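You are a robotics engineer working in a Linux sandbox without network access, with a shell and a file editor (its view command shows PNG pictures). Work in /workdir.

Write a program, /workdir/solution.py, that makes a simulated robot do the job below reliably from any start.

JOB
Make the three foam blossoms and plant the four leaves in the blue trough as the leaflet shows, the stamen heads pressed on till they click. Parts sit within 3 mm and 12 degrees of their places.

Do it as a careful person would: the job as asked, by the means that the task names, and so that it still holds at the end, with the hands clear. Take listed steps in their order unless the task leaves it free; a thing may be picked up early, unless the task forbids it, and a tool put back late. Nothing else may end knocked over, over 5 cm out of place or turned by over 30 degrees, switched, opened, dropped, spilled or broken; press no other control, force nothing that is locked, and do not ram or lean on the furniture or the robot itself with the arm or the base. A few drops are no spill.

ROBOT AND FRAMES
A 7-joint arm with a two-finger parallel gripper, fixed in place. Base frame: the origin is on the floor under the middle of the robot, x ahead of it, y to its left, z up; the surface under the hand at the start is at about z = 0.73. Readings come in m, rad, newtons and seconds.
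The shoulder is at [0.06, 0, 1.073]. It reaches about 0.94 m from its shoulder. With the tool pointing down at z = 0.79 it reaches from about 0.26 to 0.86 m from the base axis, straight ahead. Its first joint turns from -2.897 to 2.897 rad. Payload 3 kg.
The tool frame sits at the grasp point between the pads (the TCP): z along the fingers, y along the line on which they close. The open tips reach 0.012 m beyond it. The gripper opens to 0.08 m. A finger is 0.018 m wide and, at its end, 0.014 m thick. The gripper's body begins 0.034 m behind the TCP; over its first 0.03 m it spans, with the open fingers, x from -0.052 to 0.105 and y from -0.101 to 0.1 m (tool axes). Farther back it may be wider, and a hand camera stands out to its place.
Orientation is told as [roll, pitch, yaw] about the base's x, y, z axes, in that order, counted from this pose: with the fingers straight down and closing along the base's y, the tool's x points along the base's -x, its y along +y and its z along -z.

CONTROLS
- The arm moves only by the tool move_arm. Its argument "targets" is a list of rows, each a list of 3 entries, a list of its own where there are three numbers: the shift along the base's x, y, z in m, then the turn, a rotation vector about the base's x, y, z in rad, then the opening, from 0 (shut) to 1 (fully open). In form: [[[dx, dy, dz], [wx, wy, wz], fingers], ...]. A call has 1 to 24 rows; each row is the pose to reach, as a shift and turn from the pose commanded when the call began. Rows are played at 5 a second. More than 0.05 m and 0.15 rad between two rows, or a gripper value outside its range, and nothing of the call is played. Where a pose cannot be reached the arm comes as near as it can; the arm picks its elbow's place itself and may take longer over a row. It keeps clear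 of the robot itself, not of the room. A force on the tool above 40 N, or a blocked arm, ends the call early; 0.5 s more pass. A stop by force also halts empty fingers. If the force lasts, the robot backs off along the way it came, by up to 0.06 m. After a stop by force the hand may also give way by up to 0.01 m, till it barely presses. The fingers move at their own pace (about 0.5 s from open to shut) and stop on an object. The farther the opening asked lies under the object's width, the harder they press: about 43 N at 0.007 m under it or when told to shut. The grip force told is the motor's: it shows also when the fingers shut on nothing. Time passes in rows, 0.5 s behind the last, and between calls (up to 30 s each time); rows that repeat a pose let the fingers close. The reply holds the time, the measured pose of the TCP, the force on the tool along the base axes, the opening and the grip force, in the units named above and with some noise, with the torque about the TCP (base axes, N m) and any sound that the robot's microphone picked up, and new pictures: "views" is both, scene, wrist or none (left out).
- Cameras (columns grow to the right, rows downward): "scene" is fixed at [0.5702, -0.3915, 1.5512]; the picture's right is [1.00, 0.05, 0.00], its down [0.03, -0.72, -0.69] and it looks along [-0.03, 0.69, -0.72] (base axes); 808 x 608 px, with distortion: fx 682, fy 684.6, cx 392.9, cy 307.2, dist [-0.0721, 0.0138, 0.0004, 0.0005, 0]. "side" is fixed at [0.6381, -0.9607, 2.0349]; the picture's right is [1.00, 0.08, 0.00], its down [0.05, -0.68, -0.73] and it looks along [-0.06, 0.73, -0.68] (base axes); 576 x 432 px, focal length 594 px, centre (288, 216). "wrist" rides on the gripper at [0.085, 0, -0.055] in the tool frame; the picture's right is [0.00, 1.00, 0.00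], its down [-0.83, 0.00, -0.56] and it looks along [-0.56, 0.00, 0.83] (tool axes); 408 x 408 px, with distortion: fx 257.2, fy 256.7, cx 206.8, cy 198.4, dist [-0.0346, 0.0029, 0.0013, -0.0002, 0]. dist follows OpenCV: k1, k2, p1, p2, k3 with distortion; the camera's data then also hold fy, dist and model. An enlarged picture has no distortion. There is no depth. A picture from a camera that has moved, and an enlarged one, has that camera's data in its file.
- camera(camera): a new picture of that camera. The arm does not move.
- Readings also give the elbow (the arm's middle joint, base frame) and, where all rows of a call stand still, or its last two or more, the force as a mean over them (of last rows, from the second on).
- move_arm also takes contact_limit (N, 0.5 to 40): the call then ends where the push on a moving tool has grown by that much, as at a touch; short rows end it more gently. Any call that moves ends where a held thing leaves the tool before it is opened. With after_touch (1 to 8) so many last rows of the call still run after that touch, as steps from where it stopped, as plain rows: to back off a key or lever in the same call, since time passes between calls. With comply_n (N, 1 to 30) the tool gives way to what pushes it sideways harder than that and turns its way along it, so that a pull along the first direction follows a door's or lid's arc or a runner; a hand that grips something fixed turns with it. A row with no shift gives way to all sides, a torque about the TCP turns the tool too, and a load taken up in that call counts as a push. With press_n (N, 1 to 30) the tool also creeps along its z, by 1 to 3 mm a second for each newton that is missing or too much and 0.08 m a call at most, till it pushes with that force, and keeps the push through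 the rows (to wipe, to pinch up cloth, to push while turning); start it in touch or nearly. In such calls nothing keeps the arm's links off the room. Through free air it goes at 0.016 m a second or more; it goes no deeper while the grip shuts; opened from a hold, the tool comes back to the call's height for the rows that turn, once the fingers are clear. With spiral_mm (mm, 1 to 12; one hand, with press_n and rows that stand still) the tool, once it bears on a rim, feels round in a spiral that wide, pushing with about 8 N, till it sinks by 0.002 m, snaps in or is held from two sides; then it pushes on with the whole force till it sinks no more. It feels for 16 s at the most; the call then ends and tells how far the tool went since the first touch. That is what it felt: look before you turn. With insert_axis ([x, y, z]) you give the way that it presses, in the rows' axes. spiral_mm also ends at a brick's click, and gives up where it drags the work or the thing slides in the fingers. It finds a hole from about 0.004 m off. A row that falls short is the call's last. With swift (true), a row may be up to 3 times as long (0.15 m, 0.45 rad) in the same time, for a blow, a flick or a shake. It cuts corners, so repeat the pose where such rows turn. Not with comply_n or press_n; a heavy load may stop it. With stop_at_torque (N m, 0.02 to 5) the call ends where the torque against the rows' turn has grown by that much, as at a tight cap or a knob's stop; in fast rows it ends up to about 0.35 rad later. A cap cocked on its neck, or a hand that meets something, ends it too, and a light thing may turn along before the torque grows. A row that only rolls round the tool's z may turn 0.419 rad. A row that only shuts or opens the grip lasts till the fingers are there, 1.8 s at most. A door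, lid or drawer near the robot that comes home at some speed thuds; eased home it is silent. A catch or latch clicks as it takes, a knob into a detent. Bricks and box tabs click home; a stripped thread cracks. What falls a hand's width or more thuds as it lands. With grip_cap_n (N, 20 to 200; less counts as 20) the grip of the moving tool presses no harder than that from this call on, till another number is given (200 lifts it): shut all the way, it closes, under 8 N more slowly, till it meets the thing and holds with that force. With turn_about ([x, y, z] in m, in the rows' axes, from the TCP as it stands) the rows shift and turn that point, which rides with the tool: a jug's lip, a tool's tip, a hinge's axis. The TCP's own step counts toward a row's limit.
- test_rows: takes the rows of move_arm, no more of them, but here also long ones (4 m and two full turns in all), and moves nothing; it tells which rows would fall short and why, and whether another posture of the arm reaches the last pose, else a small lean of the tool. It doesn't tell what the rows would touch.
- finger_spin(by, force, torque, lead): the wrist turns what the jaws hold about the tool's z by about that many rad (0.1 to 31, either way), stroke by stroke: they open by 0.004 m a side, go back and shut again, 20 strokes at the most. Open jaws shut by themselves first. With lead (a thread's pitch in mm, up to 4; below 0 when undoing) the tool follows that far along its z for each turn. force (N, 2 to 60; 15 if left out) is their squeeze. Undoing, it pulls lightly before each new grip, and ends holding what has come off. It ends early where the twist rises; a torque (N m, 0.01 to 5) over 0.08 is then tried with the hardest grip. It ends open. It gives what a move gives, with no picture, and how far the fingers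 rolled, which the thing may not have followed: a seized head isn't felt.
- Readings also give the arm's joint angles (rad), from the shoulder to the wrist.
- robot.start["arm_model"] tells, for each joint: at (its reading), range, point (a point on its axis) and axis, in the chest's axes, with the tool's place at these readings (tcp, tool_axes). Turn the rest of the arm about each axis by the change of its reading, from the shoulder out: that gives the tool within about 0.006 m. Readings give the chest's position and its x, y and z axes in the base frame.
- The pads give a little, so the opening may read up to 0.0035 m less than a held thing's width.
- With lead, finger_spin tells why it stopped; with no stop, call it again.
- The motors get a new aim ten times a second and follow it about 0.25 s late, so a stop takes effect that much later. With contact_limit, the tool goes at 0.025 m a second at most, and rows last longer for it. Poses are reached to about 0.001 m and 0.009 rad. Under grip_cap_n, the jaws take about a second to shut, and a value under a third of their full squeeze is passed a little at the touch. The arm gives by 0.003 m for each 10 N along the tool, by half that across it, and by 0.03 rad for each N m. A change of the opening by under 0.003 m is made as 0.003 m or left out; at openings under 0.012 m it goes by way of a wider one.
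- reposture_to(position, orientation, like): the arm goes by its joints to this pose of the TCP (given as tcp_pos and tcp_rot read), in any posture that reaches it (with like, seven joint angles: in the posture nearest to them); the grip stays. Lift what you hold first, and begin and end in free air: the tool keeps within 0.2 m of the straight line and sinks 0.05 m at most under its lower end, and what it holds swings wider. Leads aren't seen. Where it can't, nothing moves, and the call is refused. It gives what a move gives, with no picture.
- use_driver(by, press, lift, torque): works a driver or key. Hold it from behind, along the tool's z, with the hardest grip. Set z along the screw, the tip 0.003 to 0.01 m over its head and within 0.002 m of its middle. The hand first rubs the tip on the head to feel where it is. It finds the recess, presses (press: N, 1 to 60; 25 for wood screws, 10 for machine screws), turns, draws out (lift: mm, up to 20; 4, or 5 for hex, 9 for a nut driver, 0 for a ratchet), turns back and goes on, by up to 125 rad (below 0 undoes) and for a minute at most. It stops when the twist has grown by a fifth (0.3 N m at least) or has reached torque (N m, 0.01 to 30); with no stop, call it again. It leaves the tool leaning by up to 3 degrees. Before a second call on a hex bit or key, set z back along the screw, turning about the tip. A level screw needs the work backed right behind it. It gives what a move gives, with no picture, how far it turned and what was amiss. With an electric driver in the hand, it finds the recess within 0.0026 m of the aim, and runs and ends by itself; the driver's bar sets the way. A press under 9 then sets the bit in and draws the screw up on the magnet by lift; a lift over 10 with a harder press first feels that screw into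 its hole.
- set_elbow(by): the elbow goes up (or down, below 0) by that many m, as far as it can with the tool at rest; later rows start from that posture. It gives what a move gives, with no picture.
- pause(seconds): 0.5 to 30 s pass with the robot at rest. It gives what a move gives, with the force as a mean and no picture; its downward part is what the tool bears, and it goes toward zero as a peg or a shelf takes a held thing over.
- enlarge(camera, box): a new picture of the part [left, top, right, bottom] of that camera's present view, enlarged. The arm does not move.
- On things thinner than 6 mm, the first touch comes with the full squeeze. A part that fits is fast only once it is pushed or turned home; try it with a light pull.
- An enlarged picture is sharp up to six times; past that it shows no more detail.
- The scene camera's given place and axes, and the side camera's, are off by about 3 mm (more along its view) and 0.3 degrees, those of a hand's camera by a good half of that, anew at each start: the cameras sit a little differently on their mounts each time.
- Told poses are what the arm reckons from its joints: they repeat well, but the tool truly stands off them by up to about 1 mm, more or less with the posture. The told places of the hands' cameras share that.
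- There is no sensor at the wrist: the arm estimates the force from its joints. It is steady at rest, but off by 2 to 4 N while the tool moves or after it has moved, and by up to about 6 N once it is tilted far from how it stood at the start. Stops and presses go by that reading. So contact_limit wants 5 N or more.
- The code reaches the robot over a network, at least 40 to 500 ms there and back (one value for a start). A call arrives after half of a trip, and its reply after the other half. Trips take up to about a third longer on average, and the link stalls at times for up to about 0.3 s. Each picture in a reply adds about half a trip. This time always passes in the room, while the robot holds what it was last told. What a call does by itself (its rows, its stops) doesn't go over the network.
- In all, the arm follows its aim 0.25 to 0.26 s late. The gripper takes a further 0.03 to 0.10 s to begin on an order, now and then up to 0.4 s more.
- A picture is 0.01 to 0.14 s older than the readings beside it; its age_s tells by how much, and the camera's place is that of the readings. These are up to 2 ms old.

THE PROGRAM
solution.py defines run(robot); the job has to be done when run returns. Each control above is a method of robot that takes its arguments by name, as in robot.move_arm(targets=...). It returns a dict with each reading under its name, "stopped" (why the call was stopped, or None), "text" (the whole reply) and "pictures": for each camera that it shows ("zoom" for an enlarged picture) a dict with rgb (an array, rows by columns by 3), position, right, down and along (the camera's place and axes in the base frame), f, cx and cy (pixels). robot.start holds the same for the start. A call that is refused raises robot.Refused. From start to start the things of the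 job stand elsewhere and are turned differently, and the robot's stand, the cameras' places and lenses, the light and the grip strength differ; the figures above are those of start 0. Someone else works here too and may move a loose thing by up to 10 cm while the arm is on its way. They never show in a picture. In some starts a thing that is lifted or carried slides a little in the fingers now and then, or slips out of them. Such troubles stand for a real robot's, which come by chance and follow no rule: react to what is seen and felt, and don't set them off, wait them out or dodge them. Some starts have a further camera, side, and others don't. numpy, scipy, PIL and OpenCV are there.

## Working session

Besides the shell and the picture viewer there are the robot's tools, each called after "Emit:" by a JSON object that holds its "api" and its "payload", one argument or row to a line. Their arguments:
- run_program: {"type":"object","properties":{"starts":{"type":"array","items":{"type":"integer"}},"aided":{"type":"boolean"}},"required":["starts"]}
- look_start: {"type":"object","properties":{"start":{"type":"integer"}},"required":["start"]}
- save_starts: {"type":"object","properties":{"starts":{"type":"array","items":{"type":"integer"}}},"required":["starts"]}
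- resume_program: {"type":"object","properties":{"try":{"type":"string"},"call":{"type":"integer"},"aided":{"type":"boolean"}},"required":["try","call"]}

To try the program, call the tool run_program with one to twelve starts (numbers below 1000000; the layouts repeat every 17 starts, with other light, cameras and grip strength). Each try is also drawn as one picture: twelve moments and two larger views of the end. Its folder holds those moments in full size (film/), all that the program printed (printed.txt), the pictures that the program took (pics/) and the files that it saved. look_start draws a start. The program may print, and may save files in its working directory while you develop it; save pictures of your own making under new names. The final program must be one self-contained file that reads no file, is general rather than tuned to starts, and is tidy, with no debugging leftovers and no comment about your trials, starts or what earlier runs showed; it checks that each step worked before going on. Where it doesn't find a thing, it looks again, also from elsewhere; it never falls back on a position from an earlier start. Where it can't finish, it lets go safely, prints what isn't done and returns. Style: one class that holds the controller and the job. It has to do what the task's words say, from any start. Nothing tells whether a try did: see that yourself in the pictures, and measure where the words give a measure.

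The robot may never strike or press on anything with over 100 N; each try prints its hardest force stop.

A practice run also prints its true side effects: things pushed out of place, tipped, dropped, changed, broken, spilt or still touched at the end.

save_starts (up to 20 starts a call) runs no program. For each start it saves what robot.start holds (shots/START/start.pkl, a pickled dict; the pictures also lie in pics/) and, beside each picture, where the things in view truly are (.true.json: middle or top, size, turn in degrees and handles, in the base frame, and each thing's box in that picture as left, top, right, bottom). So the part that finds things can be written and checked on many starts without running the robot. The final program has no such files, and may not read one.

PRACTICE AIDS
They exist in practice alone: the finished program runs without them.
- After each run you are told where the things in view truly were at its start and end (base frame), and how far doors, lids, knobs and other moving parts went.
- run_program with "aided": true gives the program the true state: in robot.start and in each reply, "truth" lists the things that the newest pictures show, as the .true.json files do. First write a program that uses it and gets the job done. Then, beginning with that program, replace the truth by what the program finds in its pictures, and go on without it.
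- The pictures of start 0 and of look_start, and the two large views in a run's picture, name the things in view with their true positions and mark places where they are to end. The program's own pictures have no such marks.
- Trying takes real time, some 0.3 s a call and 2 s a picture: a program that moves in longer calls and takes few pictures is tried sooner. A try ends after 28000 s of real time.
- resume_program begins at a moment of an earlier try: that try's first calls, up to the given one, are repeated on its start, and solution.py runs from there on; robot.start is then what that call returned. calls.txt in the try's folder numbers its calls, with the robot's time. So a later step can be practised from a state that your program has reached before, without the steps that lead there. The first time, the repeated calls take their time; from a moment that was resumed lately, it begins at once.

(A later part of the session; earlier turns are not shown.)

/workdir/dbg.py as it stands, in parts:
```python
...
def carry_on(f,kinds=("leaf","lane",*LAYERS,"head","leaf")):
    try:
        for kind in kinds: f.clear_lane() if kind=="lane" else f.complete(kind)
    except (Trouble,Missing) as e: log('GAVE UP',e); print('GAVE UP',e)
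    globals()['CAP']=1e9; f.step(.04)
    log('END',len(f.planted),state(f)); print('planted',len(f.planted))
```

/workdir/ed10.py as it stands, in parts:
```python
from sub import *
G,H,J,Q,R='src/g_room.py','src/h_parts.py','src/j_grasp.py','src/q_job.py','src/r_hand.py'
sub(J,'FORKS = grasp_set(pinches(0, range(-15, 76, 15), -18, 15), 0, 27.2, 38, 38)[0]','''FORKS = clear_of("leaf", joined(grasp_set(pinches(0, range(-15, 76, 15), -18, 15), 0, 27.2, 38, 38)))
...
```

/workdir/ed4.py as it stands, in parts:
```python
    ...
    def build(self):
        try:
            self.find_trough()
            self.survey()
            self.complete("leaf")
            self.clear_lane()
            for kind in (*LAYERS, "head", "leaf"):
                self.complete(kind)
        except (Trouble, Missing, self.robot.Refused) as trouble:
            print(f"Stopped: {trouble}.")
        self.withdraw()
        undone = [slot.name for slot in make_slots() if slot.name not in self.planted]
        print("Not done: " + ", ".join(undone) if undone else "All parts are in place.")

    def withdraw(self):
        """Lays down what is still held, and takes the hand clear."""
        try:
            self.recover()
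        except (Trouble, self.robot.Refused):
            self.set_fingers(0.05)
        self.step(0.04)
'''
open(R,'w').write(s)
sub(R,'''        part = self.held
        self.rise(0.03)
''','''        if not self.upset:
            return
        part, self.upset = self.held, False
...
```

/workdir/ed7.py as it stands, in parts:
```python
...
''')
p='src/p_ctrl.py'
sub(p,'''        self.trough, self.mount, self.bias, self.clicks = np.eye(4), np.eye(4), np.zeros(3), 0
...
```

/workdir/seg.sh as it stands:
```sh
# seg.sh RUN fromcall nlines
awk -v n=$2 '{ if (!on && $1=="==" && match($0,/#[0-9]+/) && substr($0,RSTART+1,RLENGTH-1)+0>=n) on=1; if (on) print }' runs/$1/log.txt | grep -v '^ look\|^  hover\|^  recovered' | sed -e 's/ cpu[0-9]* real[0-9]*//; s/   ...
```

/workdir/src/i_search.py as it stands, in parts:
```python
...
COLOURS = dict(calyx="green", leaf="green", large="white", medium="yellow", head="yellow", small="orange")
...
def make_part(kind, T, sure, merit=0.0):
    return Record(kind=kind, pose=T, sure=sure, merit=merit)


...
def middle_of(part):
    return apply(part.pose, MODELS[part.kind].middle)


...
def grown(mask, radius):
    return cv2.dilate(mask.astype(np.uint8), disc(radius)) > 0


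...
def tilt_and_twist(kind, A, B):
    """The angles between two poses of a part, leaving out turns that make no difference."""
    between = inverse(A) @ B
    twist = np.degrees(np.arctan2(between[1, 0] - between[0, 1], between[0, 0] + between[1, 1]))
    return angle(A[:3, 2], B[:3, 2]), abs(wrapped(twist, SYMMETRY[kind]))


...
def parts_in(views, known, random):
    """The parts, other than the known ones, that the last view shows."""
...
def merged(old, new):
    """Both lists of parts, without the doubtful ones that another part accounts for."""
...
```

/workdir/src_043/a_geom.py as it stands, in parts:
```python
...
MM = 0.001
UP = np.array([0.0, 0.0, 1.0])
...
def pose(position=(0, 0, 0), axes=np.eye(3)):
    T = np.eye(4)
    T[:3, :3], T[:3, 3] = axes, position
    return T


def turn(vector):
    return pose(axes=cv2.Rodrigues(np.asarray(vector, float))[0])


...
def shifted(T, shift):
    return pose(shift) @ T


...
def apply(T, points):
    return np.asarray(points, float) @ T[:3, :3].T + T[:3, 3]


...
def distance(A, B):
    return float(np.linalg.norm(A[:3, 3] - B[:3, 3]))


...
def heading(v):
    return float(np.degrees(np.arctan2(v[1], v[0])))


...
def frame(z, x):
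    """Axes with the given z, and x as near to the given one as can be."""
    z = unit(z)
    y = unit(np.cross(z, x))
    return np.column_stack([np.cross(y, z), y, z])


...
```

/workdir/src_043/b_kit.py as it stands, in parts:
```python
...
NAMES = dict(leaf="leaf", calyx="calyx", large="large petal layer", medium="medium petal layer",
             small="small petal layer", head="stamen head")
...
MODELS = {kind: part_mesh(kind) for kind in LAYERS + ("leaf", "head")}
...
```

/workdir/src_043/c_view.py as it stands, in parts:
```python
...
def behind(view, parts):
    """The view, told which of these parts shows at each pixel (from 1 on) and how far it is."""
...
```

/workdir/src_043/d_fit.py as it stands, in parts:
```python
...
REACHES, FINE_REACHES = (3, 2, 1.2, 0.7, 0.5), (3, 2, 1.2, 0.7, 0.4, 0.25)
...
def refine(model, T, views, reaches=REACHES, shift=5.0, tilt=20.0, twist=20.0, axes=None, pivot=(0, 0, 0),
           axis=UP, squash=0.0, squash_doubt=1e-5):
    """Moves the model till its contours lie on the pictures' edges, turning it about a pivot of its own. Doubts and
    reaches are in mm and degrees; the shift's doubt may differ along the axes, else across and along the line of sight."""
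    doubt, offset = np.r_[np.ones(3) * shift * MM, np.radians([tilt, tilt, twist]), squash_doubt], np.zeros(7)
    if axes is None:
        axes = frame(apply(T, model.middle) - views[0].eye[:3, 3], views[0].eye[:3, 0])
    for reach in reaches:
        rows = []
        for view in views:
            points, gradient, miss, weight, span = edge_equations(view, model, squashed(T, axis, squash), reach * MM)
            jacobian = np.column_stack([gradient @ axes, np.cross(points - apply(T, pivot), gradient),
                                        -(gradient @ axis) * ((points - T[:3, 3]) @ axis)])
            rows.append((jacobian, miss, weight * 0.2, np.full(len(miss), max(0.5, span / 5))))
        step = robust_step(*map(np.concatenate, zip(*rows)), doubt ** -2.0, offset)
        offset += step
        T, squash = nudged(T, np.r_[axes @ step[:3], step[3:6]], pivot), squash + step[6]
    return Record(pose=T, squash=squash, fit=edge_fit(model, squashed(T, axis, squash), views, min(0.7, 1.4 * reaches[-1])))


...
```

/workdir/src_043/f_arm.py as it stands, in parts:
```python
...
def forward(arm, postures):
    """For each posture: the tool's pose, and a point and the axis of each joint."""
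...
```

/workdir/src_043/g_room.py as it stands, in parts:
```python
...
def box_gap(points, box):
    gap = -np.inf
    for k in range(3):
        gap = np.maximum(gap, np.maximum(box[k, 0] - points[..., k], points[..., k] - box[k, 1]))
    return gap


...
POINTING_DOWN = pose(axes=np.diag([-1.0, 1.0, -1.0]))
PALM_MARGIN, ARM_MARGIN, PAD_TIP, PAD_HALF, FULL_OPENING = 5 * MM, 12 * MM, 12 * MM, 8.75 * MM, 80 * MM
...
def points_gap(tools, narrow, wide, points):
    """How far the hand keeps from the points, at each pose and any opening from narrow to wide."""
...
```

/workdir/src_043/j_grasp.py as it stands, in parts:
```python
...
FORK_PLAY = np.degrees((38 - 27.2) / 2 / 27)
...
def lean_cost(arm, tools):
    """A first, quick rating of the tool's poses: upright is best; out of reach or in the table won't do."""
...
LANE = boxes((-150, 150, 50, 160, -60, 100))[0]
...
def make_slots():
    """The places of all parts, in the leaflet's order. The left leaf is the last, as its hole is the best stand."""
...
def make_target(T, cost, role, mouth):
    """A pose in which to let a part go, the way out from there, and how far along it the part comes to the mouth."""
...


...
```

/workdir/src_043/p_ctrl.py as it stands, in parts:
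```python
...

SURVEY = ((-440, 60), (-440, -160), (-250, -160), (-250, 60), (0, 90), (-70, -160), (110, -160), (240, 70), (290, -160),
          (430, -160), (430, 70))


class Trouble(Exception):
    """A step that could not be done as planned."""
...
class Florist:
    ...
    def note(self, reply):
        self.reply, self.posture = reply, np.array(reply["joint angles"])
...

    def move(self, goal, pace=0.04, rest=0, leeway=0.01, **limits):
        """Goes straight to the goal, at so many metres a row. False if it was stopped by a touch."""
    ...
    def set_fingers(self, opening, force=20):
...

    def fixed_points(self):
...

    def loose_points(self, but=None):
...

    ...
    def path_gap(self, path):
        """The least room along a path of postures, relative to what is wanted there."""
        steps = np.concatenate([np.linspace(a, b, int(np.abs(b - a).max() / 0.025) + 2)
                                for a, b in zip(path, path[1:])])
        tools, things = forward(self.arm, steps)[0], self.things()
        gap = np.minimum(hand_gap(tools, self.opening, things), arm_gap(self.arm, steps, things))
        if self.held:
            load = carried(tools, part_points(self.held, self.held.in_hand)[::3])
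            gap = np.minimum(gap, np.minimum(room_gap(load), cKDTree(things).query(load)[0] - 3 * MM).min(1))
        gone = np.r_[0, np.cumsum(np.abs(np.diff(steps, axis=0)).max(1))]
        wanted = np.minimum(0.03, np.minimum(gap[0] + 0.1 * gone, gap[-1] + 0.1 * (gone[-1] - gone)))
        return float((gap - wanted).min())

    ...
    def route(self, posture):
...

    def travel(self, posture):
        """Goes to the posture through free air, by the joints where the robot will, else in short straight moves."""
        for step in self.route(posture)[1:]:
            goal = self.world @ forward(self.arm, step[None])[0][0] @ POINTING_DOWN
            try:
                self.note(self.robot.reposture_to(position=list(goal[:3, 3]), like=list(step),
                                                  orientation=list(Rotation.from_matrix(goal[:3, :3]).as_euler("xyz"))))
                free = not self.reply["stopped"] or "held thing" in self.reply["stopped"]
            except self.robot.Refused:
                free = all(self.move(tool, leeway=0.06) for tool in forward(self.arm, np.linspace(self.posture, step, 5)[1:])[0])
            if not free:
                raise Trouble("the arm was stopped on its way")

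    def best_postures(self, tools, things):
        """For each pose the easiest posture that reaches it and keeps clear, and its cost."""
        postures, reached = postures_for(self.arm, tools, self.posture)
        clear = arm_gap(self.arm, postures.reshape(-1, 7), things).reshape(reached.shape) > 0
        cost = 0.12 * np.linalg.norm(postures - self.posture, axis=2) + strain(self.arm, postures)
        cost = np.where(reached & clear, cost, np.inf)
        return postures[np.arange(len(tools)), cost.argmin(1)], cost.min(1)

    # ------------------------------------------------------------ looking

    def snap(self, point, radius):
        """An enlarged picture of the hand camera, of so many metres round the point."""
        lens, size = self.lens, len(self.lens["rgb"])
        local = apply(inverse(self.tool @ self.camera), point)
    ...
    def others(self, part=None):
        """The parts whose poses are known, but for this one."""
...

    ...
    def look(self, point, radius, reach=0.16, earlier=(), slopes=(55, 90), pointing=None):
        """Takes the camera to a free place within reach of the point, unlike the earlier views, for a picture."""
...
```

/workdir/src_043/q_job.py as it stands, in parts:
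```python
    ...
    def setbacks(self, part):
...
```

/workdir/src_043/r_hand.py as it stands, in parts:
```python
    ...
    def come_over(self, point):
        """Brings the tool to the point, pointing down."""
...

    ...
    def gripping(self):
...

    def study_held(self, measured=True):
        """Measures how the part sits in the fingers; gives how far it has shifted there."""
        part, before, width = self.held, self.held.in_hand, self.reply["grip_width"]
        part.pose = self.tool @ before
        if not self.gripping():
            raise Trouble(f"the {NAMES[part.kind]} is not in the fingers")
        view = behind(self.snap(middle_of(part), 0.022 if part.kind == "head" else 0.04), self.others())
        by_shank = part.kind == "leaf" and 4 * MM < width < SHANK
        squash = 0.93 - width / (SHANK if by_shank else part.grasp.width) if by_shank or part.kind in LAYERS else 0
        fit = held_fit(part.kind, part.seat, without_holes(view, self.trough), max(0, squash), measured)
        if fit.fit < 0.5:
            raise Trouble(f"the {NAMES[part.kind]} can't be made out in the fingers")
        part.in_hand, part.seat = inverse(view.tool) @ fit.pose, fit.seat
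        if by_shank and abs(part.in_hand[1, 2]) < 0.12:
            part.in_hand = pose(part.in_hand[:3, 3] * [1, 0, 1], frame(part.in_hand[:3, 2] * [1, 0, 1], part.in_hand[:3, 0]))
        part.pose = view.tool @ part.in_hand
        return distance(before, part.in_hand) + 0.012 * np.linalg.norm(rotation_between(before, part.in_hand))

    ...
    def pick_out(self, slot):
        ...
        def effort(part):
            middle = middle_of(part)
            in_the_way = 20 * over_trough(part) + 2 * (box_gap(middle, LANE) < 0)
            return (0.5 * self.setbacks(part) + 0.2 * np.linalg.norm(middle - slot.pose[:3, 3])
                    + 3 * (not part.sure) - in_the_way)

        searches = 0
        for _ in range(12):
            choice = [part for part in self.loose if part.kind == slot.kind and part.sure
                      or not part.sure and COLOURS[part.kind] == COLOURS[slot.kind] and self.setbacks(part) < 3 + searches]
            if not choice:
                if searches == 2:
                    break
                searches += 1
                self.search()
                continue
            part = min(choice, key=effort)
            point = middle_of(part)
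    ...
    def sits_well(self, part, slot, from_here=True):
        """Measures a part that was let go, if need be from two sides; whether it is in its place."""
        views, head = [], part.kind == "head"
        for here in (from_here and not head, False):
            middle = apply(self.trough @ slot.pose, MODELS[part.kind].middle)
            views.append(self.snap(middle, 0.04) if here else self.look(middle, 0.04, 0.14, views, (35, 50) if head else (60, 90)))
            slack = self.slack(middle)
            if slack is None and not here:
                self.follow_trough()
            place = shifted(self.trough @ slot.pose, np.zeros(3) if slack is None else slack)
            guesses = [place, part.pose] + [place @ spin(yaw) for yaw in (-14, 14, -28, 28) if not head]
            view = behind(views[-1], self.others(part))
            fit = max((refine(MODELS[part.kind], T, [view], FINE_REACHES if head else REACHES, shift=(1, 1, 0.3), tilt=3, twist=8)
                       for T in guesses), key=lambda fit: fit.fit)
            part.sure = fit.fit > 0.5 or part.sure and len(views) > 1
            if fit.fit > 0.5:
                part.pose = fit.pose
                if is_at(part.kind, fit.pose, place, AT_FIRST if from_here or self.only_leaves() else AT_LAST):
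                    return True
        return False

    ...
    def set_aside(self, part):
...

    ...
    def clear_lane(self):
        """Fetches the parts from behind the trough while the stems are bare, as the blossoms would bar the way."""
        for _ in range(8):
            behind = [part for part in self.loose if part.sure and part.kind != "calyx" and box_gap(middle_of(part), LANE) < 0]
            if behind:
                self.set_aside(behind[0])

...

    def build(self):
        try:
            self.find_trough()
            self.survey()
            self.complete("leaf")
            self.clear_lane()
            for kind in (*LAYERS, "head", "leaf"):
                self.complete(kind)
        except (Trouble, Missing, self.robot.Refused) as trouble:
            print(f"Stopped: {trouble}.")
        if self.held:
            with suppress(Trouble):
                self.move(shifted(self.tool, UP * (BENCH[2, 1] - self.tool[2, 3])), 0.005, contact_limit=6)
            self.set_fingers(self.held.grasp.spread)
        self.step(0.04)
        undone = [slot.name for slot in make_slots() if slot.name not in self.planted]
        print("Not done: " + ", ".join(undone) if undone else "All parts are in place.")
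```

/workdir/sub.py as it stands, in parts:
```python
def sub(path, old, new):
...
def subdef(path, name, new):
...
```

```bash
cd /workdir; sh seg.sh 043_start66 230 48 | cut -c1-150; cat mont.py
```

```text
== leaf 2 #230 ln0 w21.5 g0.0 F[-0.9 0.4 0.8]
 plan 0.5s xyz[330.1 58.2 -34.3] yaw19.9 tilt89.8 -> stand xyz[-124.2 -30.1 9.2] yaw99.9 tilt5.0 c8.4 G [3.2 8.9 3.9] th70 ln20 w12
 grip #253 ln20 w6.5 g18.1 F[0.1 0.6 0.9]
 held moved1.7 [-0.7 -0. 9.2] xyz[330.4 58.4 11.7] yaw19.2 tilt92.6 fit0.86 n2 sq0.40 d031 #257 ln20 w6.5 g18.7 F[-0.7 0.5 -1.9]
 held moved1.5 [-0.4 0. 8.5] xyz[-124.1 -30.3 25.3] yaw96.9 tilt4.3 fit0.96 n3 sq0.39 d032 #263 ln68 w6.5 g18.7 F[-0.3 -1.3 2.3]
 slack [-0.1 -0.1 -0.2] fit0.97
 stop 269  5: touch
 held moved0.0 [-0.4 0. 8.5] xyz[-123.4 -29.8 24.9] yaw100.3 tilt5.0 fit0.94 n1 sq0.40 d033 #271 ln67 w6.5 g18.5 F[-0.7 -0.8 -1.4]
 lower False #271 ln67 w6.5 g18.5 F[-0.7 -0.8 -1.4]
 held moved0.0 [-0.4 0. 8.5] xyz[-122.7 -31. 24.6] yaw99.8 tilt5.0 fit0.94 n1 sq0.40 d034 #276 ln67 w6.5 g19.0 F[-0.5 -1.2 1.2]
 slack [-0.2 -0. -0.2] fit0.96
 stop 280  5: touch
 held moved0.0 [-0.4 0. 8.5] xyz[-125. -30. 24.7] yaw100.3 tilt5.0 fit0.96 n1 sq0.40 d035 #282 ln67 w6.5 g18.8 F[-0.3 -1.6 -1.8]
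 lower False #282 ln67 w6.5 g18.8 F[-0.3 -1.6 -1.8]
 held moved0.0 [-0.4 0. 8.5] xyz[-122.8 -30.6 24.8] yaw99.8 tilt5.0 fit0.95 n1 sq0.40 d036 #285 ln67 w6.5 g18.8 F[-0.1 0.2 0.4]
 slack [-0. 0. 0.] fit0.96
 stop 288  4: touch
 held moved0.0 [-0.3 0. 8.5] xyz[-120.7 -31.6 24.6] yaw99.7 tilt5.0 fit0.94 n1 sq0.39 d037 #290 ln67 w6.5 g17.9 F[-1. -0.5 -2.7]
 lower False #290 ln67 w6.5 g17.9 F[-1. -0.5 -2.7]
 held moved0.0 [-0.3 0. 8.5] xyz[-123.5 -30.2 24.3] yaw99.7 tilt4.9 fit0.95 n1 sq0.39 d038 #293 ln67 w6.5 g18.6 F[-0.6 -1.2 0.8]
 slack [-0.1 -0.2 -0.3] fit0.96
 stop 299  4: touch
 held moved0.0 [-0.3 0. 8.5] xyz[-122.9 -31.4 24.4] yaw99.7 tilt4.9 fit0.93 n1 sq0.39 d039 #301 ln67 w6.5 g18.5 F[0.1 -1.1 -1.4]
 lower False #301 ln67 w6.5 g18.5 F[0.1 -1.1 -1.4]
 held moved0.0 [-0.3 0. 8.5] xyz[-122.3 -30.5 24.4] yaw100.2 tilt4.9 fit0.94 n1 sq0.39 d040 #304 ln67 w6.5 g18.9 F[-1.4 -1.5 -0.7]
 slack [-0. -0. -0.3] fit0.96
 stop 310  4: touch
 held moved0.0 [-0.3 0. 8.4] xyz[-122.8 -27.7 24.6] yaw99.7 tilt5.0 fit0.94 n1 sq0.39 d041 #312 ln67 w6.5 g18.6 F[-1.7 -1.3 -1.4]
 lower False #312 ln67 w6.5 g18.6 F[-1.7 -1.3 -1.4]
 held moved0.0 [-0.3 0. 8.4] xyz[-123.1 -30.7 25.4] yaw99.8 tilt5.1 fit0.95 n1 sq0.39 d042 #315 ln67 w6.5 g18.0 F[-1.3 -0.8 -0.6]
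 slack [0. 0. -0.1] fit0.96
 stop 320  4: touch
 held moved0.1 [-0.4 0. 8.4] xyz[-125.9 -30. 24.9] yaw99.8 tilt5.6 fit0.94 n1 sq0.39 d043 #322 ln67 w6.5 g18.3 F[-1.4 -1.1 -1. ]
 lower False #322 ln67 w6.5 g18.3 F[-1.4 -1.1 -1. ]
 held moved0.0 [-0.3 0. 8.4] xyz[-123.2 -30.3 25. ] yaw99.8 tilt4.9 fit0.94 n1 sq0.39 d044 #325 ln68 w6.5 g18.5 F[-1.8 -1.4 -0. ]
 slack [0. -0.1 -0.2] fit0.96
 stop 328  4: touch
 held moved0.0 [-0.3 0. 8.4] xyz[-119.7 -31.3 24.1] yaw99.7 tilt5.1 fit0.94 n1 sq0.39 d045 #330 ln68 w6.5 g17.8 F[-0.7 -1.5 -0.1]
 lower False #330 ln68 w6.5 g17.8 F[-0.7 -1.5 -0.1]
 !! put the leaf keeps missing its place | #330 ln68 w6.5 g17.8 F[-0.7 -1.5 -0.1] 
== leaf 2 #343 ln34 w21.5 g0.1 F[1.4 -0.2 0.1]
 plan 1.0s xyz[-250.6 -100.4 -34. ] yaw66.7 tilt89.9 -> stand xyz[-124.2 -30.1 9.2] yaw99.9 tilt5.0 c8.4 G [3.2 8.9 3.9] th70 ln20 w12
 grip #361 ln20 w6.3 g24.5 F[-0.4 0.4 -0.4]
 held moved1.9 [-0.8 -0. 10.4] xyz[-251.3 -100.1 11.4] yaw67.3 tilt89.3 fit0.87 n2 sq0.37 d049 #365 ln20 w6.4 g17.7 F[-1.2 -0.2 -3.1]
 held moved0.1 [-0.8 0. 10.5] xyz[-123.1 -30.5 24.4] yaw100.3 tilt5.0 fit0.95 n1 sq0.37 d050 #371 ln65 w6.4 g17.6 F[-0.5 -0.5 0.4]
 slack [-0.3 0.1 -0.1] fit0.96
 held moved0.3 [-0.6 0. 10.5] xyz[-124.3 -30. 11.1] yaw100.2 tilt4.4 fit0.94 n1 sq0.36 d051 #378 ln65 w6.4 g18.3 F[2.9 -0.4 1.3]
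 lower True #379 ln64 w6.4 g17.8 F[1.9 -0.6 1.8]
import sys, cv2, numpy as np
def mont(files,out,cols,scale=1.0):
    ims=[cv2.imread(f) if isinstance(f,str) else f for f in files]
    ims=[cv2.resize(i,None,fx=scale,fy=scale,interpolation=cv2.INTER_AREA if scale<1 else cv2.INTER_CUBIC) for i in ims]
    h=max(i.shape[0] for i in ims); w=max(i.shape[1] for i in ims)
    rows=(len(ims)+cols-1)//cols
    M=np.zeros((rows*h,cols*w,3),np.uint8)
    for k,i in enumerate(ims):
        M[k//cols*h:k//cols*h+i.shape[0],k%cols*w:k%cols*w+i.shape[1]]=i
    cv2.imwrite(out,M)
if __name__=='__main__':
    mont(sys.argv[4:],sys.argv[1],int(sys.argv[2]),float(sys.argv[3]))
```

```bash
cd /workdir; export OMP_NUM_THREADS=1; R=runs/043_start66; python3 mont.py v/m.png 3 1.0 $R/d032.jpg $R/d033.jpg $R/d035.jpg $R/d039.jpg $R/d050.jpg $R/d051.jpg; grep -n 'tcp' $R/log.txt | sed -n '/#263/,/#282/p' | cut -c1-200
```

```text
42:  held moved1.5 [-0.4  0.   8.5] xyz[-124.1  -30.3   25.3] yaw96.9 tilt4.3 fit0.96 n3 sq0.39 d032 #263 t346 tcp[-131.5  -28.8   29.1] ln68 w6.5 g18.7 F[-0.3 -1.3  2.3]
46:  held moved0.0 [-0.4  0.   8.5] xyz[-123.4  -29.8   24.9] yaw100.3 tilt5.0 fit0.94 n1 sq0.40 d033 #271 t353 tcp[-130.8  -29.    29.1] ln67 w6.5 g18.5 F[-0.7 -0.8 -1.4]
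47:  lower False #271 t353 tcp[-130.8  -29.    29.1] ln67 w6.5 g18.5 F[-0.7 -0.8 -1.4]
48:  held moved0.0 [-0.4  0.   8.5] xyz[-122.7  -31.    24.6] yaw99.8 tilt5.0 fit0.94 n1 sq0.40 d034 #276 t357 tcp[-130.   -30.3   28.4] ln67 w6.5 g19.0 F[-0.5 -1.2  1.2]
52:  held moved0.0 [-0.4  0.   8.5] xyz[-125.   -30.    24.7] yaw100.3 tilt5.0 fit0.96 n1 sq0.40 d035 #282 t362 tcp[-132.6  -29.2   28.3] ln67 w6.5 g18.8 F[-0.3 -1.6 -1.8]
```

View /workdir/v/m.png

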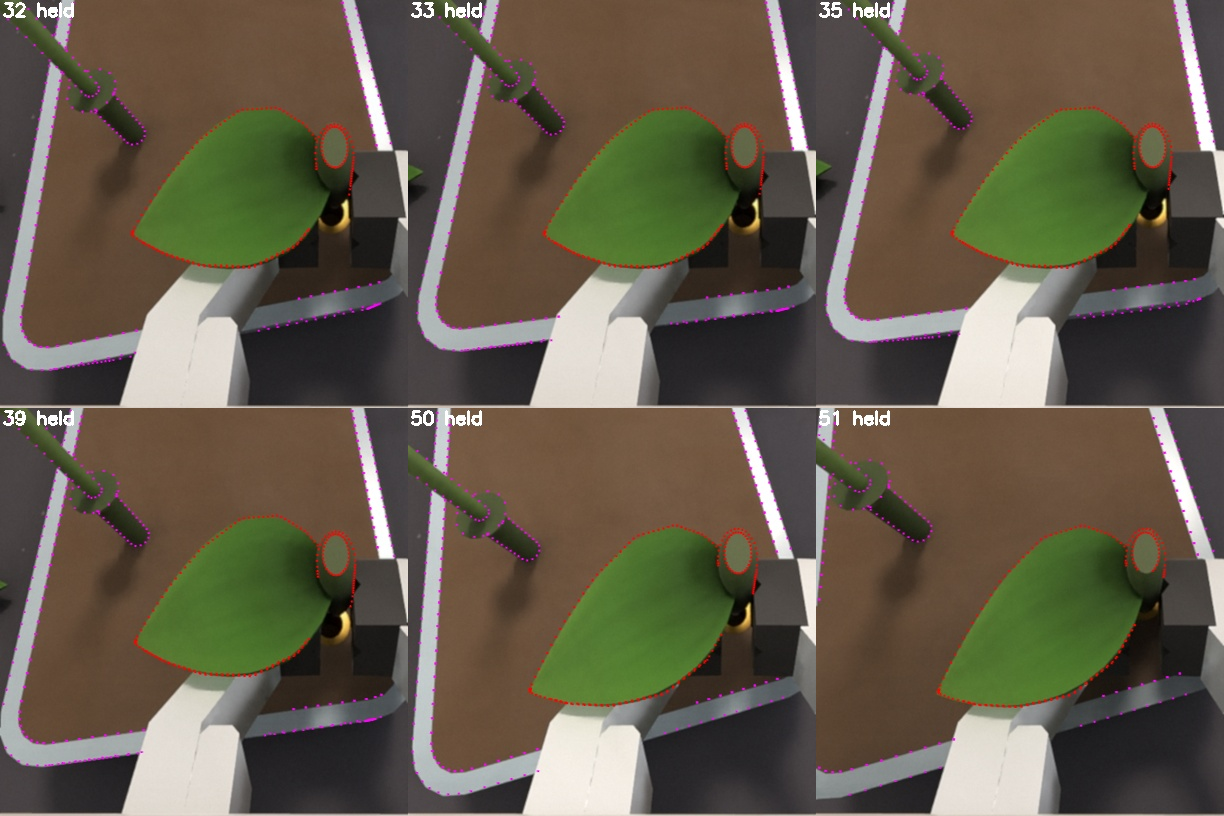

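```bash
cd /workdir; cat > ed11.py <<'P'
from sub import *
subdef('src/p_ctrl.py','travel','''
    def travel(self, posture):
        """Goes to the posture through free air, by the joints where the robot will, else in short straight moves."""
        for step in self.route(posture)[1:]:
            try:
                free = self.swing(step)
            except self.robot.Refused:
                tools = forward(self.arm, np.linspace(self.posture, step, 5)[1:])[0]
                free = all(self.move(tool, leeway=0.06) for tool in tools)
            if not free:
                raise Trouble("the arm was stopped on its way")

    def swing(self, posture):
        """Goes to the posture by the joints. False if it was stopped by a touch. Where a part seems to leave
        the fingers, they close anew, as the foam may only have given way."""
        goal = self.world @ forward(self.arm, posture[None])[0][0] @ POINTING_DOWN
        angles = Rotation.from_matrix(goal[:3, :3]).as_euler("xyz")
        for _ in range(3):
            self.note(self.robot.reposture_to(position=list(goal[:3, 3]), orientation=list(angles), like=list(posture)))
            if "held thing" not in (self.reply["stopped"] or ""):
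                break
            self.set_fingers(self.opening)
            if self.held:
                self.check_hold()
        return not self.reply["stopped"]
''')
sub('src/r_hand.py','''    def study_held(self, measured=True):
        """Measures how the part sits in the fingers; gives how far it has shifted there."""
        part, before, width = self.held, self.held.in_hand, self.reply["grip_width"]
        part.pose = self.tool @ before
        if not self.gripping():
            raise Trouble(f"the {NAMES[part.kind]} is not in the fingers")
''','''    def check_hold(self):
        self.held.pose = self.tool @ self.held.in_hand
        if not self.gripping():
            raise Trouble(f"the {NAMES[self.held.kind]} is not in the fingers")

    def study_held(self, measured=True):
        """Measures how the part sits in the fingers; gives how far it has shifted there."""
        self.check_hold()
        part, before, width = self.held, self.held.in_hand, self.reply["grip_width"]
''')
s=open('src/r_hand.py').read()
i=s.index('        if self.held:\n            with suppress(Trouble):')
s=s[:i]+'''        self.withdraw()
        undone = [slot.name for slot in make_slots() if slot.name not in self.planted]
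        print("Not done: " + ", ".join(undone) if undone else "All parts are in place.")
'''
s=s.replace('''    def build(self):''','''    def withdraw(self):
        """Sets down what may still be in the fingers, and takes the hand well away from the work."""
        if self.held:
            with suppress(Trouble):
                self.move(shifted(self.tool, UP * (BENCH[2, 1] - self.tool[2, 3])), 0.005, contact_limit=6)
            self.set_fingers(self.held.grasp.spread)
            self.held = None
        self.step(0.04)
        if self.planted:
            with suppress(Trouble, self.robot.Refused):
                self.come_over(PARKING)

    def build(self):''')
open('src/r_hand.py','w').write(s)
sub('src/p_ctrl.py','''SURVEY = ((-440, 60), (-440, -160), (-250, -160), (-250, 60), (0, 90), (-70, -160), (110, -160), (240, 70), (290, -160),
          (430, -160), (430, 70))
''','''# Where to look for loose parts (mm), and where the hand rests at the end, in the trough's frame.
SURVEY = ((-440, 60), (-440, -160), (-250, -160), (-250, 60), (0, 90), (-70, -160), (110, -160), (240, 70),
          (290, -160), (430, -160), (430, 70))
PARKING = np.array([0, -160, 220]) * MM
''')
sub('dbg.py',"globals()['CAP']=1e9; f.step(.04)","globals()['CAP']=1e9; f.withdraw()")
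P
python3 ed11.py; cat src/[a-z]_*.py | awk 'length>120' | wc -l; grep -n '.\{121,\}' src/*.py | cut -c1-175; python3 -m pyflakes --version; python3 -m pycodestyle --version; python3 -m black --version
```

```text
47
src/c_view.py:76:    return Record(**{**vars(view), "depth": cv2.erode(image[..., 0], np.ones((9, 9))), "owner": image[..., 1].astype(int)})
src/d_fit.py:39:    reaches are in mm and degrees; the shift's doubt may differ along the axes, else across and along the line of sight."""
src/d_fit.py:53:    return Record(pose=T, squash=squash, fit=edge_fit(model, squashed(T, axis, squash), views, min(0.7, 1.4 * reaches[-1])))
src/e_find.py:43:    view = Record(**{**vars(view), "eye": world @ view.eye, "screens": [(world @ T, box) for T, box in view.screens[:1]]})
src/e_find.py:77:                                   + [-np.cross(points - place, gradient) @ hinge for place, hinge in zip(places, hinges)])
src/f_arm.py:13:                  axes=unit(model["axis"] @ chest[:3, :3].T), ahead=heading(chest[:3, 0]), mast=apply(chest, (-0.165, 0.17, 0)),
src/f_arm.py:69:    return np.sum(np.maximum(0, 1 - slack / 0.35) ** 2, -1) + 4 * np.clip(np.abs(postures[..., 2] * postures[..., 1]) - 1, 0, 0.5) ** 2
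src/g_room.py:74:    return np.min([box_gap(points, box) for box in ROOM] + [0.85 * box_gap(apply(inverse(SHEAR), points), LEAFLET_MIDDLE)], 0)
src/g_room.py:79:    across = np.r_[np.arange(box[0, 0], LEAFLET_MIDDLE[0, 0], 0.013), np.arange(box[0, 1], LEAFLET_MIDDLE[0, 1], -0.013)]
src/h_parts.py:51:            differs = np.where(view.rgb[..., 0] > 250, np.maximum(paler & (tint[..., 1] > -0.2), -0.36 - tint[..., 1]), differs)
src/i_search.py:153:        alike = np.pad(grown(sight.left & sight.patches[colour], 2 * MM / sight.grain)[1:-1, 1:-1], 1).astype(np.float32)
src/i_search.py:156:    return heights[[0, best]] if shares[best] > shares[0] + 0.15 and abs(heights[best] - heights[0]) > 0.01 else heights[:1]
src/i_search.py:191:    strange = [patch & ~grown(shown == colour, 2 * MM / grain) for colour, patch in colour_patches(view, mask, grain).items()]
src/i_search.py:234:    fits = sorted((refine(MODELS["head"], T, views, (4, 2.5, 1.5, 0.8), shift=3, tilt=12) for T in poses), key=lambda fit: -fit.fit)
src/j_grasp.py:67:    """Pinches at any slant with the widest of a part's points on the pads: good enough to move it where there is room."""
src/j_grasp.py:80:            placed[:, :3, 3] = np.einsum("nij,nj->ni", placed[:, :3, :3], middle[good] + [aside * MM, 0, past * MM - PAD_TIP])
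src/j_grasp.py:92:        skewed.append(Record(tools=grasps.tools @ askew, askew=askew, grip=grasps.grip, width=width, spread=width + 6 * MM,
src/j_grasp.py:119:            cost = (min(lean, 180 - lean) / 22) ** 2 + abs(roll) / 8 + 0.1 * (tools[:, 2, 3] - tools[:, 2, 3].min()) / MM
src/j_grasp.py:126:    return Record(**{name: np.concatenate([np.resize(getattr(each, name), (len(each.tools), *shape)) for each in grasps])
src/j_grasp.py:127:                     for name, shape in dict(tools=(4, 4), askew=(4, 4), cost=(), width=(), grip=(), spread=()).items()})
src/j_grasp.py:145:        gaps.append(np.min([points_gap(some.tools @ pose(UP * -back), some.spread if back else closed, some.spread, points)
src/j_grasp.py:214:    """The poses drawn back along the fingers: twice as far if these lie low, as then a leaf's blade may rest on them."""
src/j_grasp.py:287:    return distance(T, place) < (3 * share + (kind == "head")) * MM and np.hypot(*tilt_and_twist(kind, T, place)) < 12 * share
src/j_grasp.py:324:        targets += [make_target(pose(spot + UP * drop * MM) @ spin(yaw) @ resting, 15 + cost + 0.3 * k + drop / 2, "rest", -1)
src/p_ctrl.py:20:    """Poses are kept in the frame in which the trough was found, which stands at self.world in the robot's base frame."""
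src/p_ctrl.py:77:        self.note(self.robot.move_arm(targets=[[[0, 0, rise], [0, 0, 0], self.opening / FULL_OPENING]] * rows, **limits))
src/p_ctrl.py:198:        shown = [make_part(part.kind, trough @ inverse(self.trough) @ part.pose, True) for part in self.planted.values()]
src/p_ctrl.py:209:        return fit.pose[:3, 3] - self.trough[:3, 3] if fit.fit > 0.7 and distance(fit.pose, self.trough) < 1.5 * MM else None
src/p_ctrl.py:218:            fits.append(refine(MODELS["trough"], T, [self.trough_view(view, T) for view in views], shift=1, tilt=0.01, twist=0.5))
src/p_ctrl.py:229:        tools = np.array([spin(yaw) @ POINTING_DOWN @ turn([0, pitch, 0]) @ turn([roll, 0, 0]) for yaw in range(0, 360, 30)
src/p_ctrl.py:268:        """Looks at the trough with the hand leaning every way, which also tells the errors of the camera and the arm."""
src/p_ctrl.py:298:        self.loose = merged(self.loose, parts_in(views, [make_part("stems", self.trough, True)] + self.others(), self.random))
src/q_job.py:6:        spots = np.array([(x, y, MAT[2, 1]) for x in np.arange(-0.37, 0.34, 0.02) for y in np.arange(-0.14, 0.09, 0.02)])
src/q_job.py:10:        cost = (np.maximum(0, 0.05 - low) * 100 + np.maximum(0, 0.11 - tall) * 40 + np.maximum(0.08, np.abs(reach - 0.58)) * 12
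src/q_job.py:37:        table = Record(poses=np.array([each.pose for each in targets]), stands=np.array([each.role == "stand" for each in targets]))
src/q_job.py:42:            cost[pairs] += lean_cost(self.arm, tools) + np.where(lifts < (12 if held else 10.5) * MM, 0.04 * (lifts / MM) ** 2, np.inf)
src/q_job.py:63:                best = Record(cost=total[k], grasp=chosen(grasps, grasp), target=target, first=first[grasp], last=last[k])
src/r_hand.py:23:        fit = refine(MODELS[part.kind], part.pose, [view], (2.5, 1.5, 1, 0.7, 0.5), shift=(0.6, 0.6, 0.15), tilt=0.4, twist=1,
src/r_hand.py:82:            part.in_hand = pose(part.in_hand[:3, 3] * [1, 0, 1], frame(part.in_hand[:3, 2] * [1, 0, 1], part.in_hand[:3, 0]))
src/r_hand.py:147:        """Swings a leaf round in its hole, with its blade between the open fingers. False if there is no room for that."""
src/r_hand.py:148:        hole, play, fixed, loose = part.pose[:3, 3], np.sign(degrees) * FORK_PLAY, self.fixed_points(), self.loose_points(part)
src/r_hand.py:176:        """Where a calyx on its stem has followed a finger, a sepal is lodged in the pad: slides the finger down past it."""
src/r_hand.py:231:                      or not part.sure and COLOURS[part.kind] == COLOURS[slot.kind] and self.setbacks(part) < 3 + searches]
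src/r_hand.py:258:            views.append(self.snap(middle, 0.04) if here else self.look(middle, 0.04, 0.14, views, (35, 50) if head else (60, 90)))
src/r_hand.py:265:            fit = max((refine(MODELS[part.kind], T, [view], FINE_REACHES if head else REACHES, shift=(1, 1, 0.3), tilt=3, twist=8)
src/r_hand.py:282:        """Turns a leaf that points amiss, or tamps a layer that sits too high; whether there was any such thing to do."""
src/r_hand.py:373:            behind = [part for part in self.loose if part.sure and part.kind != "calyx" and box_gap(middle_of(part), LANE) < 0]
python3.13: No module named pyflakes
python3.13: No module named pycodestyle
python3.13: No module named black
```

```bash
cd /workdir; cat src/[a-z]_*.py > /tmp/before.py; cat > ed12.py <<'P'
import glob,re
# break a long line before the given text; the rest is aligned with the innermost open bracket
def brk(path, start, before):
    L=open(path).read().split('\n'); k=[i for i,l in enumerate(L) if start in l and len(l)>120]; assert len(k)==1,(path,start,k)
    l=L[k[0]]; i=l.rindex(before); head=l[:i].rstrip(); stack=[]
    for j,c in enumerate(re.sub(r'"[^"]*"',lambda m:' '*len(m[0]),head)):
        if c in '([{': stack.append(j)
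        elif c in ')]}' and stack: stack.pop()
    ind=stack[-1]+1 if stack else len(l)-len(l.lstrip())
    L[k[0]]=head+'\n'+' '*ind+l[i:]; open(path,'w').write('\n'.join(L))
from sub import sub
brk('src/c_view.py','cv2.erode(image','"owner"')
sub('src/d_fit.py','''Moves the model till its contours lie on the pictures' edges, turning it about a pivot of its own. Doubts and
    reaches are in mm and degrees; the shift's doubt may differ along the axes, else across and along the line of sight."""''','''Moves the model till its contours lie on the pictures' edges, turning it about a pivot of its own.
    Doubts and reaches are in mm and degrees. The shift's doubt may differ along the given axes, or else
    across and along the line of sight."""''')
brk('src/d_fit.py','return Record(pose=T, squash','fit=edge_fit')
brk('src/e_find.py','"eye": world','"screens"')
brk('src/e_find.py','@ hinge for','for place')
sub('src/f_arm.py','''ahead=heading(chest[:3, 0]), mast=apply(chest, (-0.165, 0.17, 0)),
''','''ahead=heading(chest[:3, 0]),
                  mast=apply(chest, (-0.165, 0.17, 0)),
''')
sub('src/f_arm.py','''    return np.sum(np.maximum(0, 1 - slack / 0.35) ** 2, -1) + 4 * np.clip(np.abs(postures[..., 2] * postures[..., 1]) - 1, 0, 0.5) ** 2''','''    return (np.sum(np.maximum(0, 1 - slack / 0.35) ** 2, -1)
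            + 4 * np.clip(np.abs(postures[..., 2] * postures[..., 1]) - 1, 0, 0.5) ** 2)''')
brk('src/g_room.py','return np.min([box_gap(points, box) for box in ROOM]','+ [0.85')
brk('src/g_room.py','across = np.r_','np.arange(box[0, 1]')
brk('src/h_parts.py','differs = np.where(view.rgb','np.maximum(paler')
sub('src/i_search.py','''        alike = np.pad(grown(sight.left & sight.patches[colour], 2 * MM / sight.grain)[1:-1, 1:-1], 1).astype(np.float32)
''','''        alike = grown(sight.left & sight.patches[colour], 2 * MM / sight.grain)
        alike = np.pad(alike[1:-1, 1:-1], 1).astype(np.float32)
''')
sub('src/i_search.py','''    return heights[[0, best]] if shares[best] > shares[0] + 0.15 and abs(heights[best] - heights[0]) > 0.01 else heights[:1]''','''    raised = shares[best] > shares[0] + 0.15 and abs(heights[best] - heights[0]) > 0.01
    return heights[[0, best]] if raised else heights[:1]''')
brk('src/i_search.py','strange = [','for colour')
brk('src/i_search.py','fits = sorted((refine','key=lambda')
sub('src/j_grasp.py',"Pinches at any slant with the widest of a part's points on the pads: good enough to move it where there is room.","Pinches at any slant with a part's widest points on the pads: good enough to move it where there is room.")
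brk('src/j_grasp.py','placed[:, :3, 3] = np.einsum','middle[good]')
sub('src/j_grasp.py','''width=width, spread=width + 6 * MM,
                             cost=''','''width=width,
                             spread=width + 6 * MM, cost=''')
sub('src/j_grasp.py','''            cost = (min(lean, 180 - lean) / 22) ** 2 + abs(roll) / 8 + 0.1 * (tools[:, 2, 3] - tools[:, 2, 3].min()) / MM
''','''            cost = ((min(lean, 180 - lean) / 22) ** 2 + abs(roll) / 8
                    + 0.1 * (tools[:, 2, 3] - tools[:, 2, 3].min()) / MM)
''')
sub('src/j_grasp.py','''    return Record(**{name: np.concatenate([np.resize(getattr(each, name), (len(each.tools), *shape)) for each in grasps])
                     for name, shape in dict(tools=(4, 4), askew=(4, 4), cost=(), width=(), grip=(), spread=()).items()})''','''    shapes = dict(tools=(4, 4), askew=(4, 4), cost=(), width=(), grip=(), spread=())
    return Record(**{name: np.concatenate([np.resize(vars(each)[name], (len(each.tools), *shape)) for each in grasps])
                     for name, shape in shapes.items()})''')
sub('src/j_grasp.py','''        gaps.append(np.min([points_gap(some.tools @ pose(UP * -back), some.spread if back else closed, some.spread, points)
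                            for back in (0, 0.012, 0.024)], 0))''','''        gaps.append(np.min([points_gap(some.tools @ pose(UP * -back), narrow, some.spread, points)
                            for back, narrow in ((0, closed), (0.012, some.spread), (0.024, some.spread))], 0))''')
sub('src/j_grasp.py',"The poses drawn back along the fingers: twice as far if these lie low, as then a leaf's blade may rest on them.","The poses drawn back along the fingers: twice as far if these lie low, as a leaf's blade may rest on them.")
sub('src/j_grasp.py','''    return distance(T, place) < (3 * share + (kind == "head")) * MM and np.hypot(*tilt_and_twist(kind, T, place)) < 12 * share''','''    return (distance(T, place) < (3 * share + (kind == "head")) * MM
            and np.hypot(*tilt_and_twist(kind, T, place)) < 12 * share)''')
brk('src/j_grasp.py','targets += [make_target(pose(spot','15 + cost')
sub('src/p_ctrl.py',"Poses are kept in the frame in which the trough was found, which stands at self.world in the robot's base frame.","The controller and the job. Poses are kept in the frame in which the trough was found,\n    which stands at self.world in the robot's base frame.")
sub('src/p_ctrl.py','''        self.note(self.robot.move_arm(targets=[[[0, 0, rise], [0, 0, 0], self.opening / FULL_OPENING]] * rows, **limits))''','''        row = [[0, 0, rise], [0, 0, 0], self.opening / FULL_OPENING]
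        self.note(self.robot.move_arm(targets=[row] * rows, **limits))''')
brk('src/p_ctrl.py','shown = [make_part(part.kind','for part')
sub('src/p_ctrl.py','''        return fit.pose[:3, 3] - self.trough[:3, 3] if fit.fit > 0.7 and distance(fit.pose, self.trough) < 1.5 * MM else None''','''        there = fit.fit > 0.7 and distance(fit.pose, self.trough) < 1.5 * MM
        return fit.pose[:3, 3] - self.trough[:3, 3] if there else None''')
brk('src/p_ctrl.py','fits.append(refine(MODELS["trough"]','shift=1,')
sub('src/p_ctrl.py',''' @ turn([roll, 0, 0]) for yaw in range(0, 360, 30)
                          for pitch''',''' @ turn([roll, 0, 0])
                          for yaw in range(0, 360, 30) for pitch''')
sub('src/p_ctrl.py',"Looks at the trough with the hand leaning every way, which also tells the errors of the camera and the arm.","Looks at the trough with the hand leaning every way, which also tells the errors of camera and arm.")
sub('src/p_ctrl.py','''        self.loose = merged(self.loose, parts_in(views, [make_part("stems", self.trough, True)] + self.others(), self.random))''','''        known = [make_part("stems", self.trough, True)] + self.others()
        self.loose = merged(self.loose, parts_in(views, known, self.random))''')
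brk('src/q_job.py','spots = np.array([(x, y','for x in')
sub('src/q_job.py',''' * 40 + np.maximum(0.08, np.abs(reach - 0.58)) * 12
                + np.linalg''',''' * 40
                + np.maximum(0.08, np.abs(reach - 0.58)) * 12 + np.linalg''')
brk('src/q_job.py','table = Record(','stands=')
sub('src/q_job.py','''            cost[pairs] += lean_cost(self.arm, tools) + np.where(lifts < (12 if held else 10.5) * MM, 0.04 * (lifts / MM) ** 2, np.inf)''','''            shallow = np.where(lifts < (12 if held else 10.5) * MM, 0.04 * (lifts / MM) ** 2, np.inf)
            cost[pairs] += lean_cost(self.arm, tools) + shallow''')
brk('src/q_job.py','best = Record(cost=total[k]','first=first')
sub('src/r_hand.py',''' shift=(0.6, 0.6, 0.15), tilt=0.4, twist=1,
                     axes=''',''' shift=(0.6, 0.6, 0.15),
                     tilt=0.4, twist=1, axes=''')
brk('src/r_hand.py','part.in_hand = pose(part.in_hand','frame(part')
sub('src/r_hand.py',"Swings a leaf round in its hole, with its blade between the open fingers. False if there is no room for that.","Swings a leaf round in its hole, with its blade between the open fingers. False if there is no room.")
sub('src/r_hand.py','''        hole, play, fixed, loose = part.pose[:3, 3], np.sign(degrees) * FORK_PLAY, self.fixed_points(), self.loose_points(part)''','''        hole, play = part.pose[:3, 3], np.sign(degrees) * FORK_PLAY
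        fixed, loose = self.fixed_points(), self.loose_points(part)''')
sub('src/r_hand.py',"Where a calyx on its stem has followed a finger, a sepal is lodged in the pad: slides the finger down past it.","A calyx that follows a finger on its stem has a sepal lodged in the pad: slides the finger down past it.")
sub('src/r_hand.py','''            choice = [part for part in self.loose if part.kind == slot.kind and part.sure
                      or not part.sure and COLOURS[part.kind] == COLOURS[slot.kind] and self.setbacks(part) < 3 + searches]''','''            choice = [part for part in self.loose if COLOURS[part.kind] == COLOURS[slot.kind]
                      and (part.kind == slot.kind if part.sure else self.setbacks(part) < 3 + searches)]''')
sub('src/r_hand.py','''            views.append(self.snap(middle, 0.04) if here else self.look(middle, 0.04, 0.14, views, (35, 50) if head else (60, 90)))''','''            views.append(self.snap(middle, 0.04) if here else self.look(middle, 0.04, 0.14, views, slopes))''')
sub('src/r_hand.py','''        views, head = [], part.kind == "head"
''','''        views, head = [], part.kind == "head"
        slopes, reaches = ((35, 50), FINE_REACHES) if head else ((60, 90), REACHES)
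''')
sub('src/r_hand.py','FINE_REACHES if head else REACHES, shift=(1, 1, 0.3)','reaches, shift=(1, 1, 0.3)')
sub('src/r_hand.py',"Turns a leaf that points amiss, or tamps a layer that sits too high; whether there was any such thing to do.","Turns a leaf that points amiss, or tamps a layer that sits too high; whether there was need to.")
sub('src/r_hand.py','''            behind = [part for part in self.loose if part.sure and part.kind != "calyx" and box_gap(middle_of(part), LANE) < 0]
            if behind:
                self.set_aside(behind[0])''','''            barred = [part for part in self.loose
                      if part.sure and part.kind != "calyx" and box_gap(middle_of(part), LANE) < 0]
            if barred:
                self.set_aside(barred[0])''')
P
python3 ed12.py; grep -n '.\{121,\}' src/*.py | cut -c1-175; cat src/[a-z]_*.py > /tmp/after.py
export OMP_NUM_THREADS=1 OPENBLAS_NUM_THREADS=1
python3 - <<'P'
import ast,re,difflib,collections
def norm(f):
    t=ast.parse(open(f).read())
    for n in ast.walk(t):
        if isinstance(n,(ast.FunctionDef,ast.ClassDef,ast.Module)) and ast.get_docstring(n): n.body=n.body[1:]
    return ast.unparse(t).split('\n')
for l in difflib.unified_diff(norm('/tmp/before.py'),norm('/tmp/after.py'),n=0,lineterm=''):
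    if l[0] in '+-': print(l[:210])
src=open('/tmp/after.py').read(); t=ast.parse(src)
used=collections.Counter([n.id for n in ast.walk(t) if isinstance(n,ast.Name) and isinstance(n.ctx,ast.Load)]+[n.attr for n in ast.walk(t) if isinstance(n,ast.Attribute) and isinstance(n.ctx,ast.Load)])
print('unused defs',[n.name for n in ast.walk(t) if isinstance(n,ast.FunctionDef) and not used[n.name]])
print('unused globals',[x.id for n in t.body if isinstance(n,ast.Assign) for x in ast.walk(n) if isinstance(x,ast.Name) and isinstance(x.ctx,ast.Store) and not used[x.id]])
for f in ast.walk(t):
    if isinstance(f,ast.FunctionDef):
        ld={n.id for n in ast.walk(f) if isinstance(n,ast.Name) and isinstance(n.ctx,ast.Load)}
        un=[n.id for n in ast.walk(f) if isinstance(n,ast.Name) and isinstance(n.ctx,ast.Store) and n.id not in ld and n.id!='_']+[a.arg for a in f.args.args if a.arg not in ld]
        if un: print(f.name,un)
print('unused keys',sorted({k.arg for n in ast.walk(t) if isinstance(n,ast.Call) and getattr(n.func,'id','')=='Record' for k in n.keywords if k.arg and not used[k.arg]}))
P
```

```text
src/p_ctrl.py:235:                          for yaw in range(0, 360, 30) for pitch in (-0.3, 0, 0.3, 0.6, 0.9) for roll in (-0.4, 0, 0.4)])
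--- 
+++ 
-        alike = np.pad(grown(sight.left & sight.patches[colour], 2 * MM / sight.grain)[1:-1, 1:-1], 1).astype(np.float32)
+        alike = grown(sight.left & sight.patches[colour], 2 * MM / sight.grain)
+        alike = np.pad(alike[1:-1, 1:-1], 1).astype(np.float32)
-    return heights[[0, best]] if shares[best] > shares[0] + 0.15 and abs(heights[best] - heights[0]) > 0.01 else heights[:1]
+    raised = shares[best] > shares[0] + 0.15 and abs(heights[best] - heights[0]) > 0.01
+    return heights[[0, best]] if raised else heights[:1]
-    return Record(**{name: np.concatenate([np.resize(getattr(each, name), (len(each.tools), *shape)) for each in grasps]) for name, shape in dict(tools=(4, 4), askew=(4, 4), cost=(), width=(), grip=(), spread=
+    shapes = dict(tools=(4, 4), askew=(4, 4), cost=(), width=(), grip=(), spread=())
+    return Record(**{name: np.concatenate([np.resize(vars(each)[name], (len(each.tools), *shape)) for each in grasps]) for name, shape in shapes.items()})
-        gaps.append(np.min([points_gap(some.tools @ pose(UP * -back), some.spread if back else closed, some.spread, points) for back in (0, 0.012, 0.024)], 0))
+        gaps.append(np.min([points_gap(some.tools @ pose(UP * -back), narrow, some.spread, points) for back, narrow in ((0, closed), (0.012, some.spread), (0.024, some.spread))], 0))
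-        self.note(self.robot.move_arm(targets=[[[0, 0, rise], [0, 0, 0], self.opening / FULL_OPENING]] * rows, **limits))
+        row = [[0, 0, rise], [0, 0, 0], self.opening / FULL_OPENING]
+        self.note(self.robot.move_arm(targets=[row] * rows, **limits))
-        return fit.pose[:3, 3] - self.trough[:3, 3] if fit.fit > 0.7 and distance(fit.pose, self.trough) < 1.5 * MM else None
+        there = fit.fit > 0.7 and distance(fit.pose, self.trough) < 1.5 * MM
+        return fit.pose[:3, 3] - self.trough[:3, 3] if there else None
-        self.loose = merged(self.loose, parts_in(views, [make_part('stems', self.trough, True)] + self.others(), self.random))
+        known = [make_part('stems', self.trough, True)] + self.others()
+        self.loose = merged(self.loose, parts_in(views, known, self.random))
-            cost[pairs] += lean_cost(self.arm, tools) + np.where(lifts < (12 if held else 10.5) * MM, 0.04 * (lifts / MM) ** 2, np.inf)
+            shallow = np.where(lifts < (12 if held else 10.5) * MM, 0.04 * (lifts / MM) ** 2, np.inf)
+            cost[pairs] += lean_cost(self.arm, tools) + shallow
-        hole, play, fixed, loose = (part.pose[:3, 3], np.sign(degrees) * FORK_PLAY, self.fixed_points(), self.loose_points(part))
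+        hole, play = (part.pose[:3, 3], np.sign(degrees) * FORK_PLAY)
+        fixed, loose = (self.fixed_points(), self.loose_points(part))
-            choice = [part for part in self.loose if part.kind == slot.kind and part.sure or (not part.sure and COLOURS[part.kind] == COLOURS[slot.kind] and (self.setbacks(part) < 3 + searches))]
+            choice = [part for part in self.loose if COLOURS[part.kind] == COLOURS[slot.kind] and (part.kind == slot.kind if part.sure else self.setbacks(part) < 3 + searches)]
+        slopes, reaches = ((35, 50), FINE_REACHES) if head else ((60, 90), REACHES)
-            views.append(self.snap(middle, 0.04) if here else self.look(middle, 0.04, 0.14, views, (35, 50) if head else (60, 90)))
+            views.append(self.snap(middle, 0.04) if here else self.look(middle, 0.04, 0.14, views, slopes))
-            fit = max((refine(MODELS[part.kind], T, [view], FINE_REACHES if head else REACHES, shift=(1, 1, 0.3), tilt=3, twist=8) for T in guesses), key=lambda fit: fit.fit)
+            fit = max((refine(MODELS[part.kind], T, [view], reaches, shift=(1, 1, 0.3), tilt=3, twist=8) for T in guesses), key=lambda fit: fit.fit)
-            behind = [part for part in self.loose if part.sure and part.kind != 'calyx' and (box_gap(middle_of(part), LANE) < 0)]
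-            if behind:
-                self.set_aside(behind[0])
+            barred = [part for part in self.loose if part.sure and part.kind != 'calyx' and (box_gap(middle_of(part), LANE) < 0)]
+            if barred:
+                self.set_aside(barred[0])
unused defs ['run', '__init__']
unused globals ['WALL']
lies_flat ['self']
unused keys []
```

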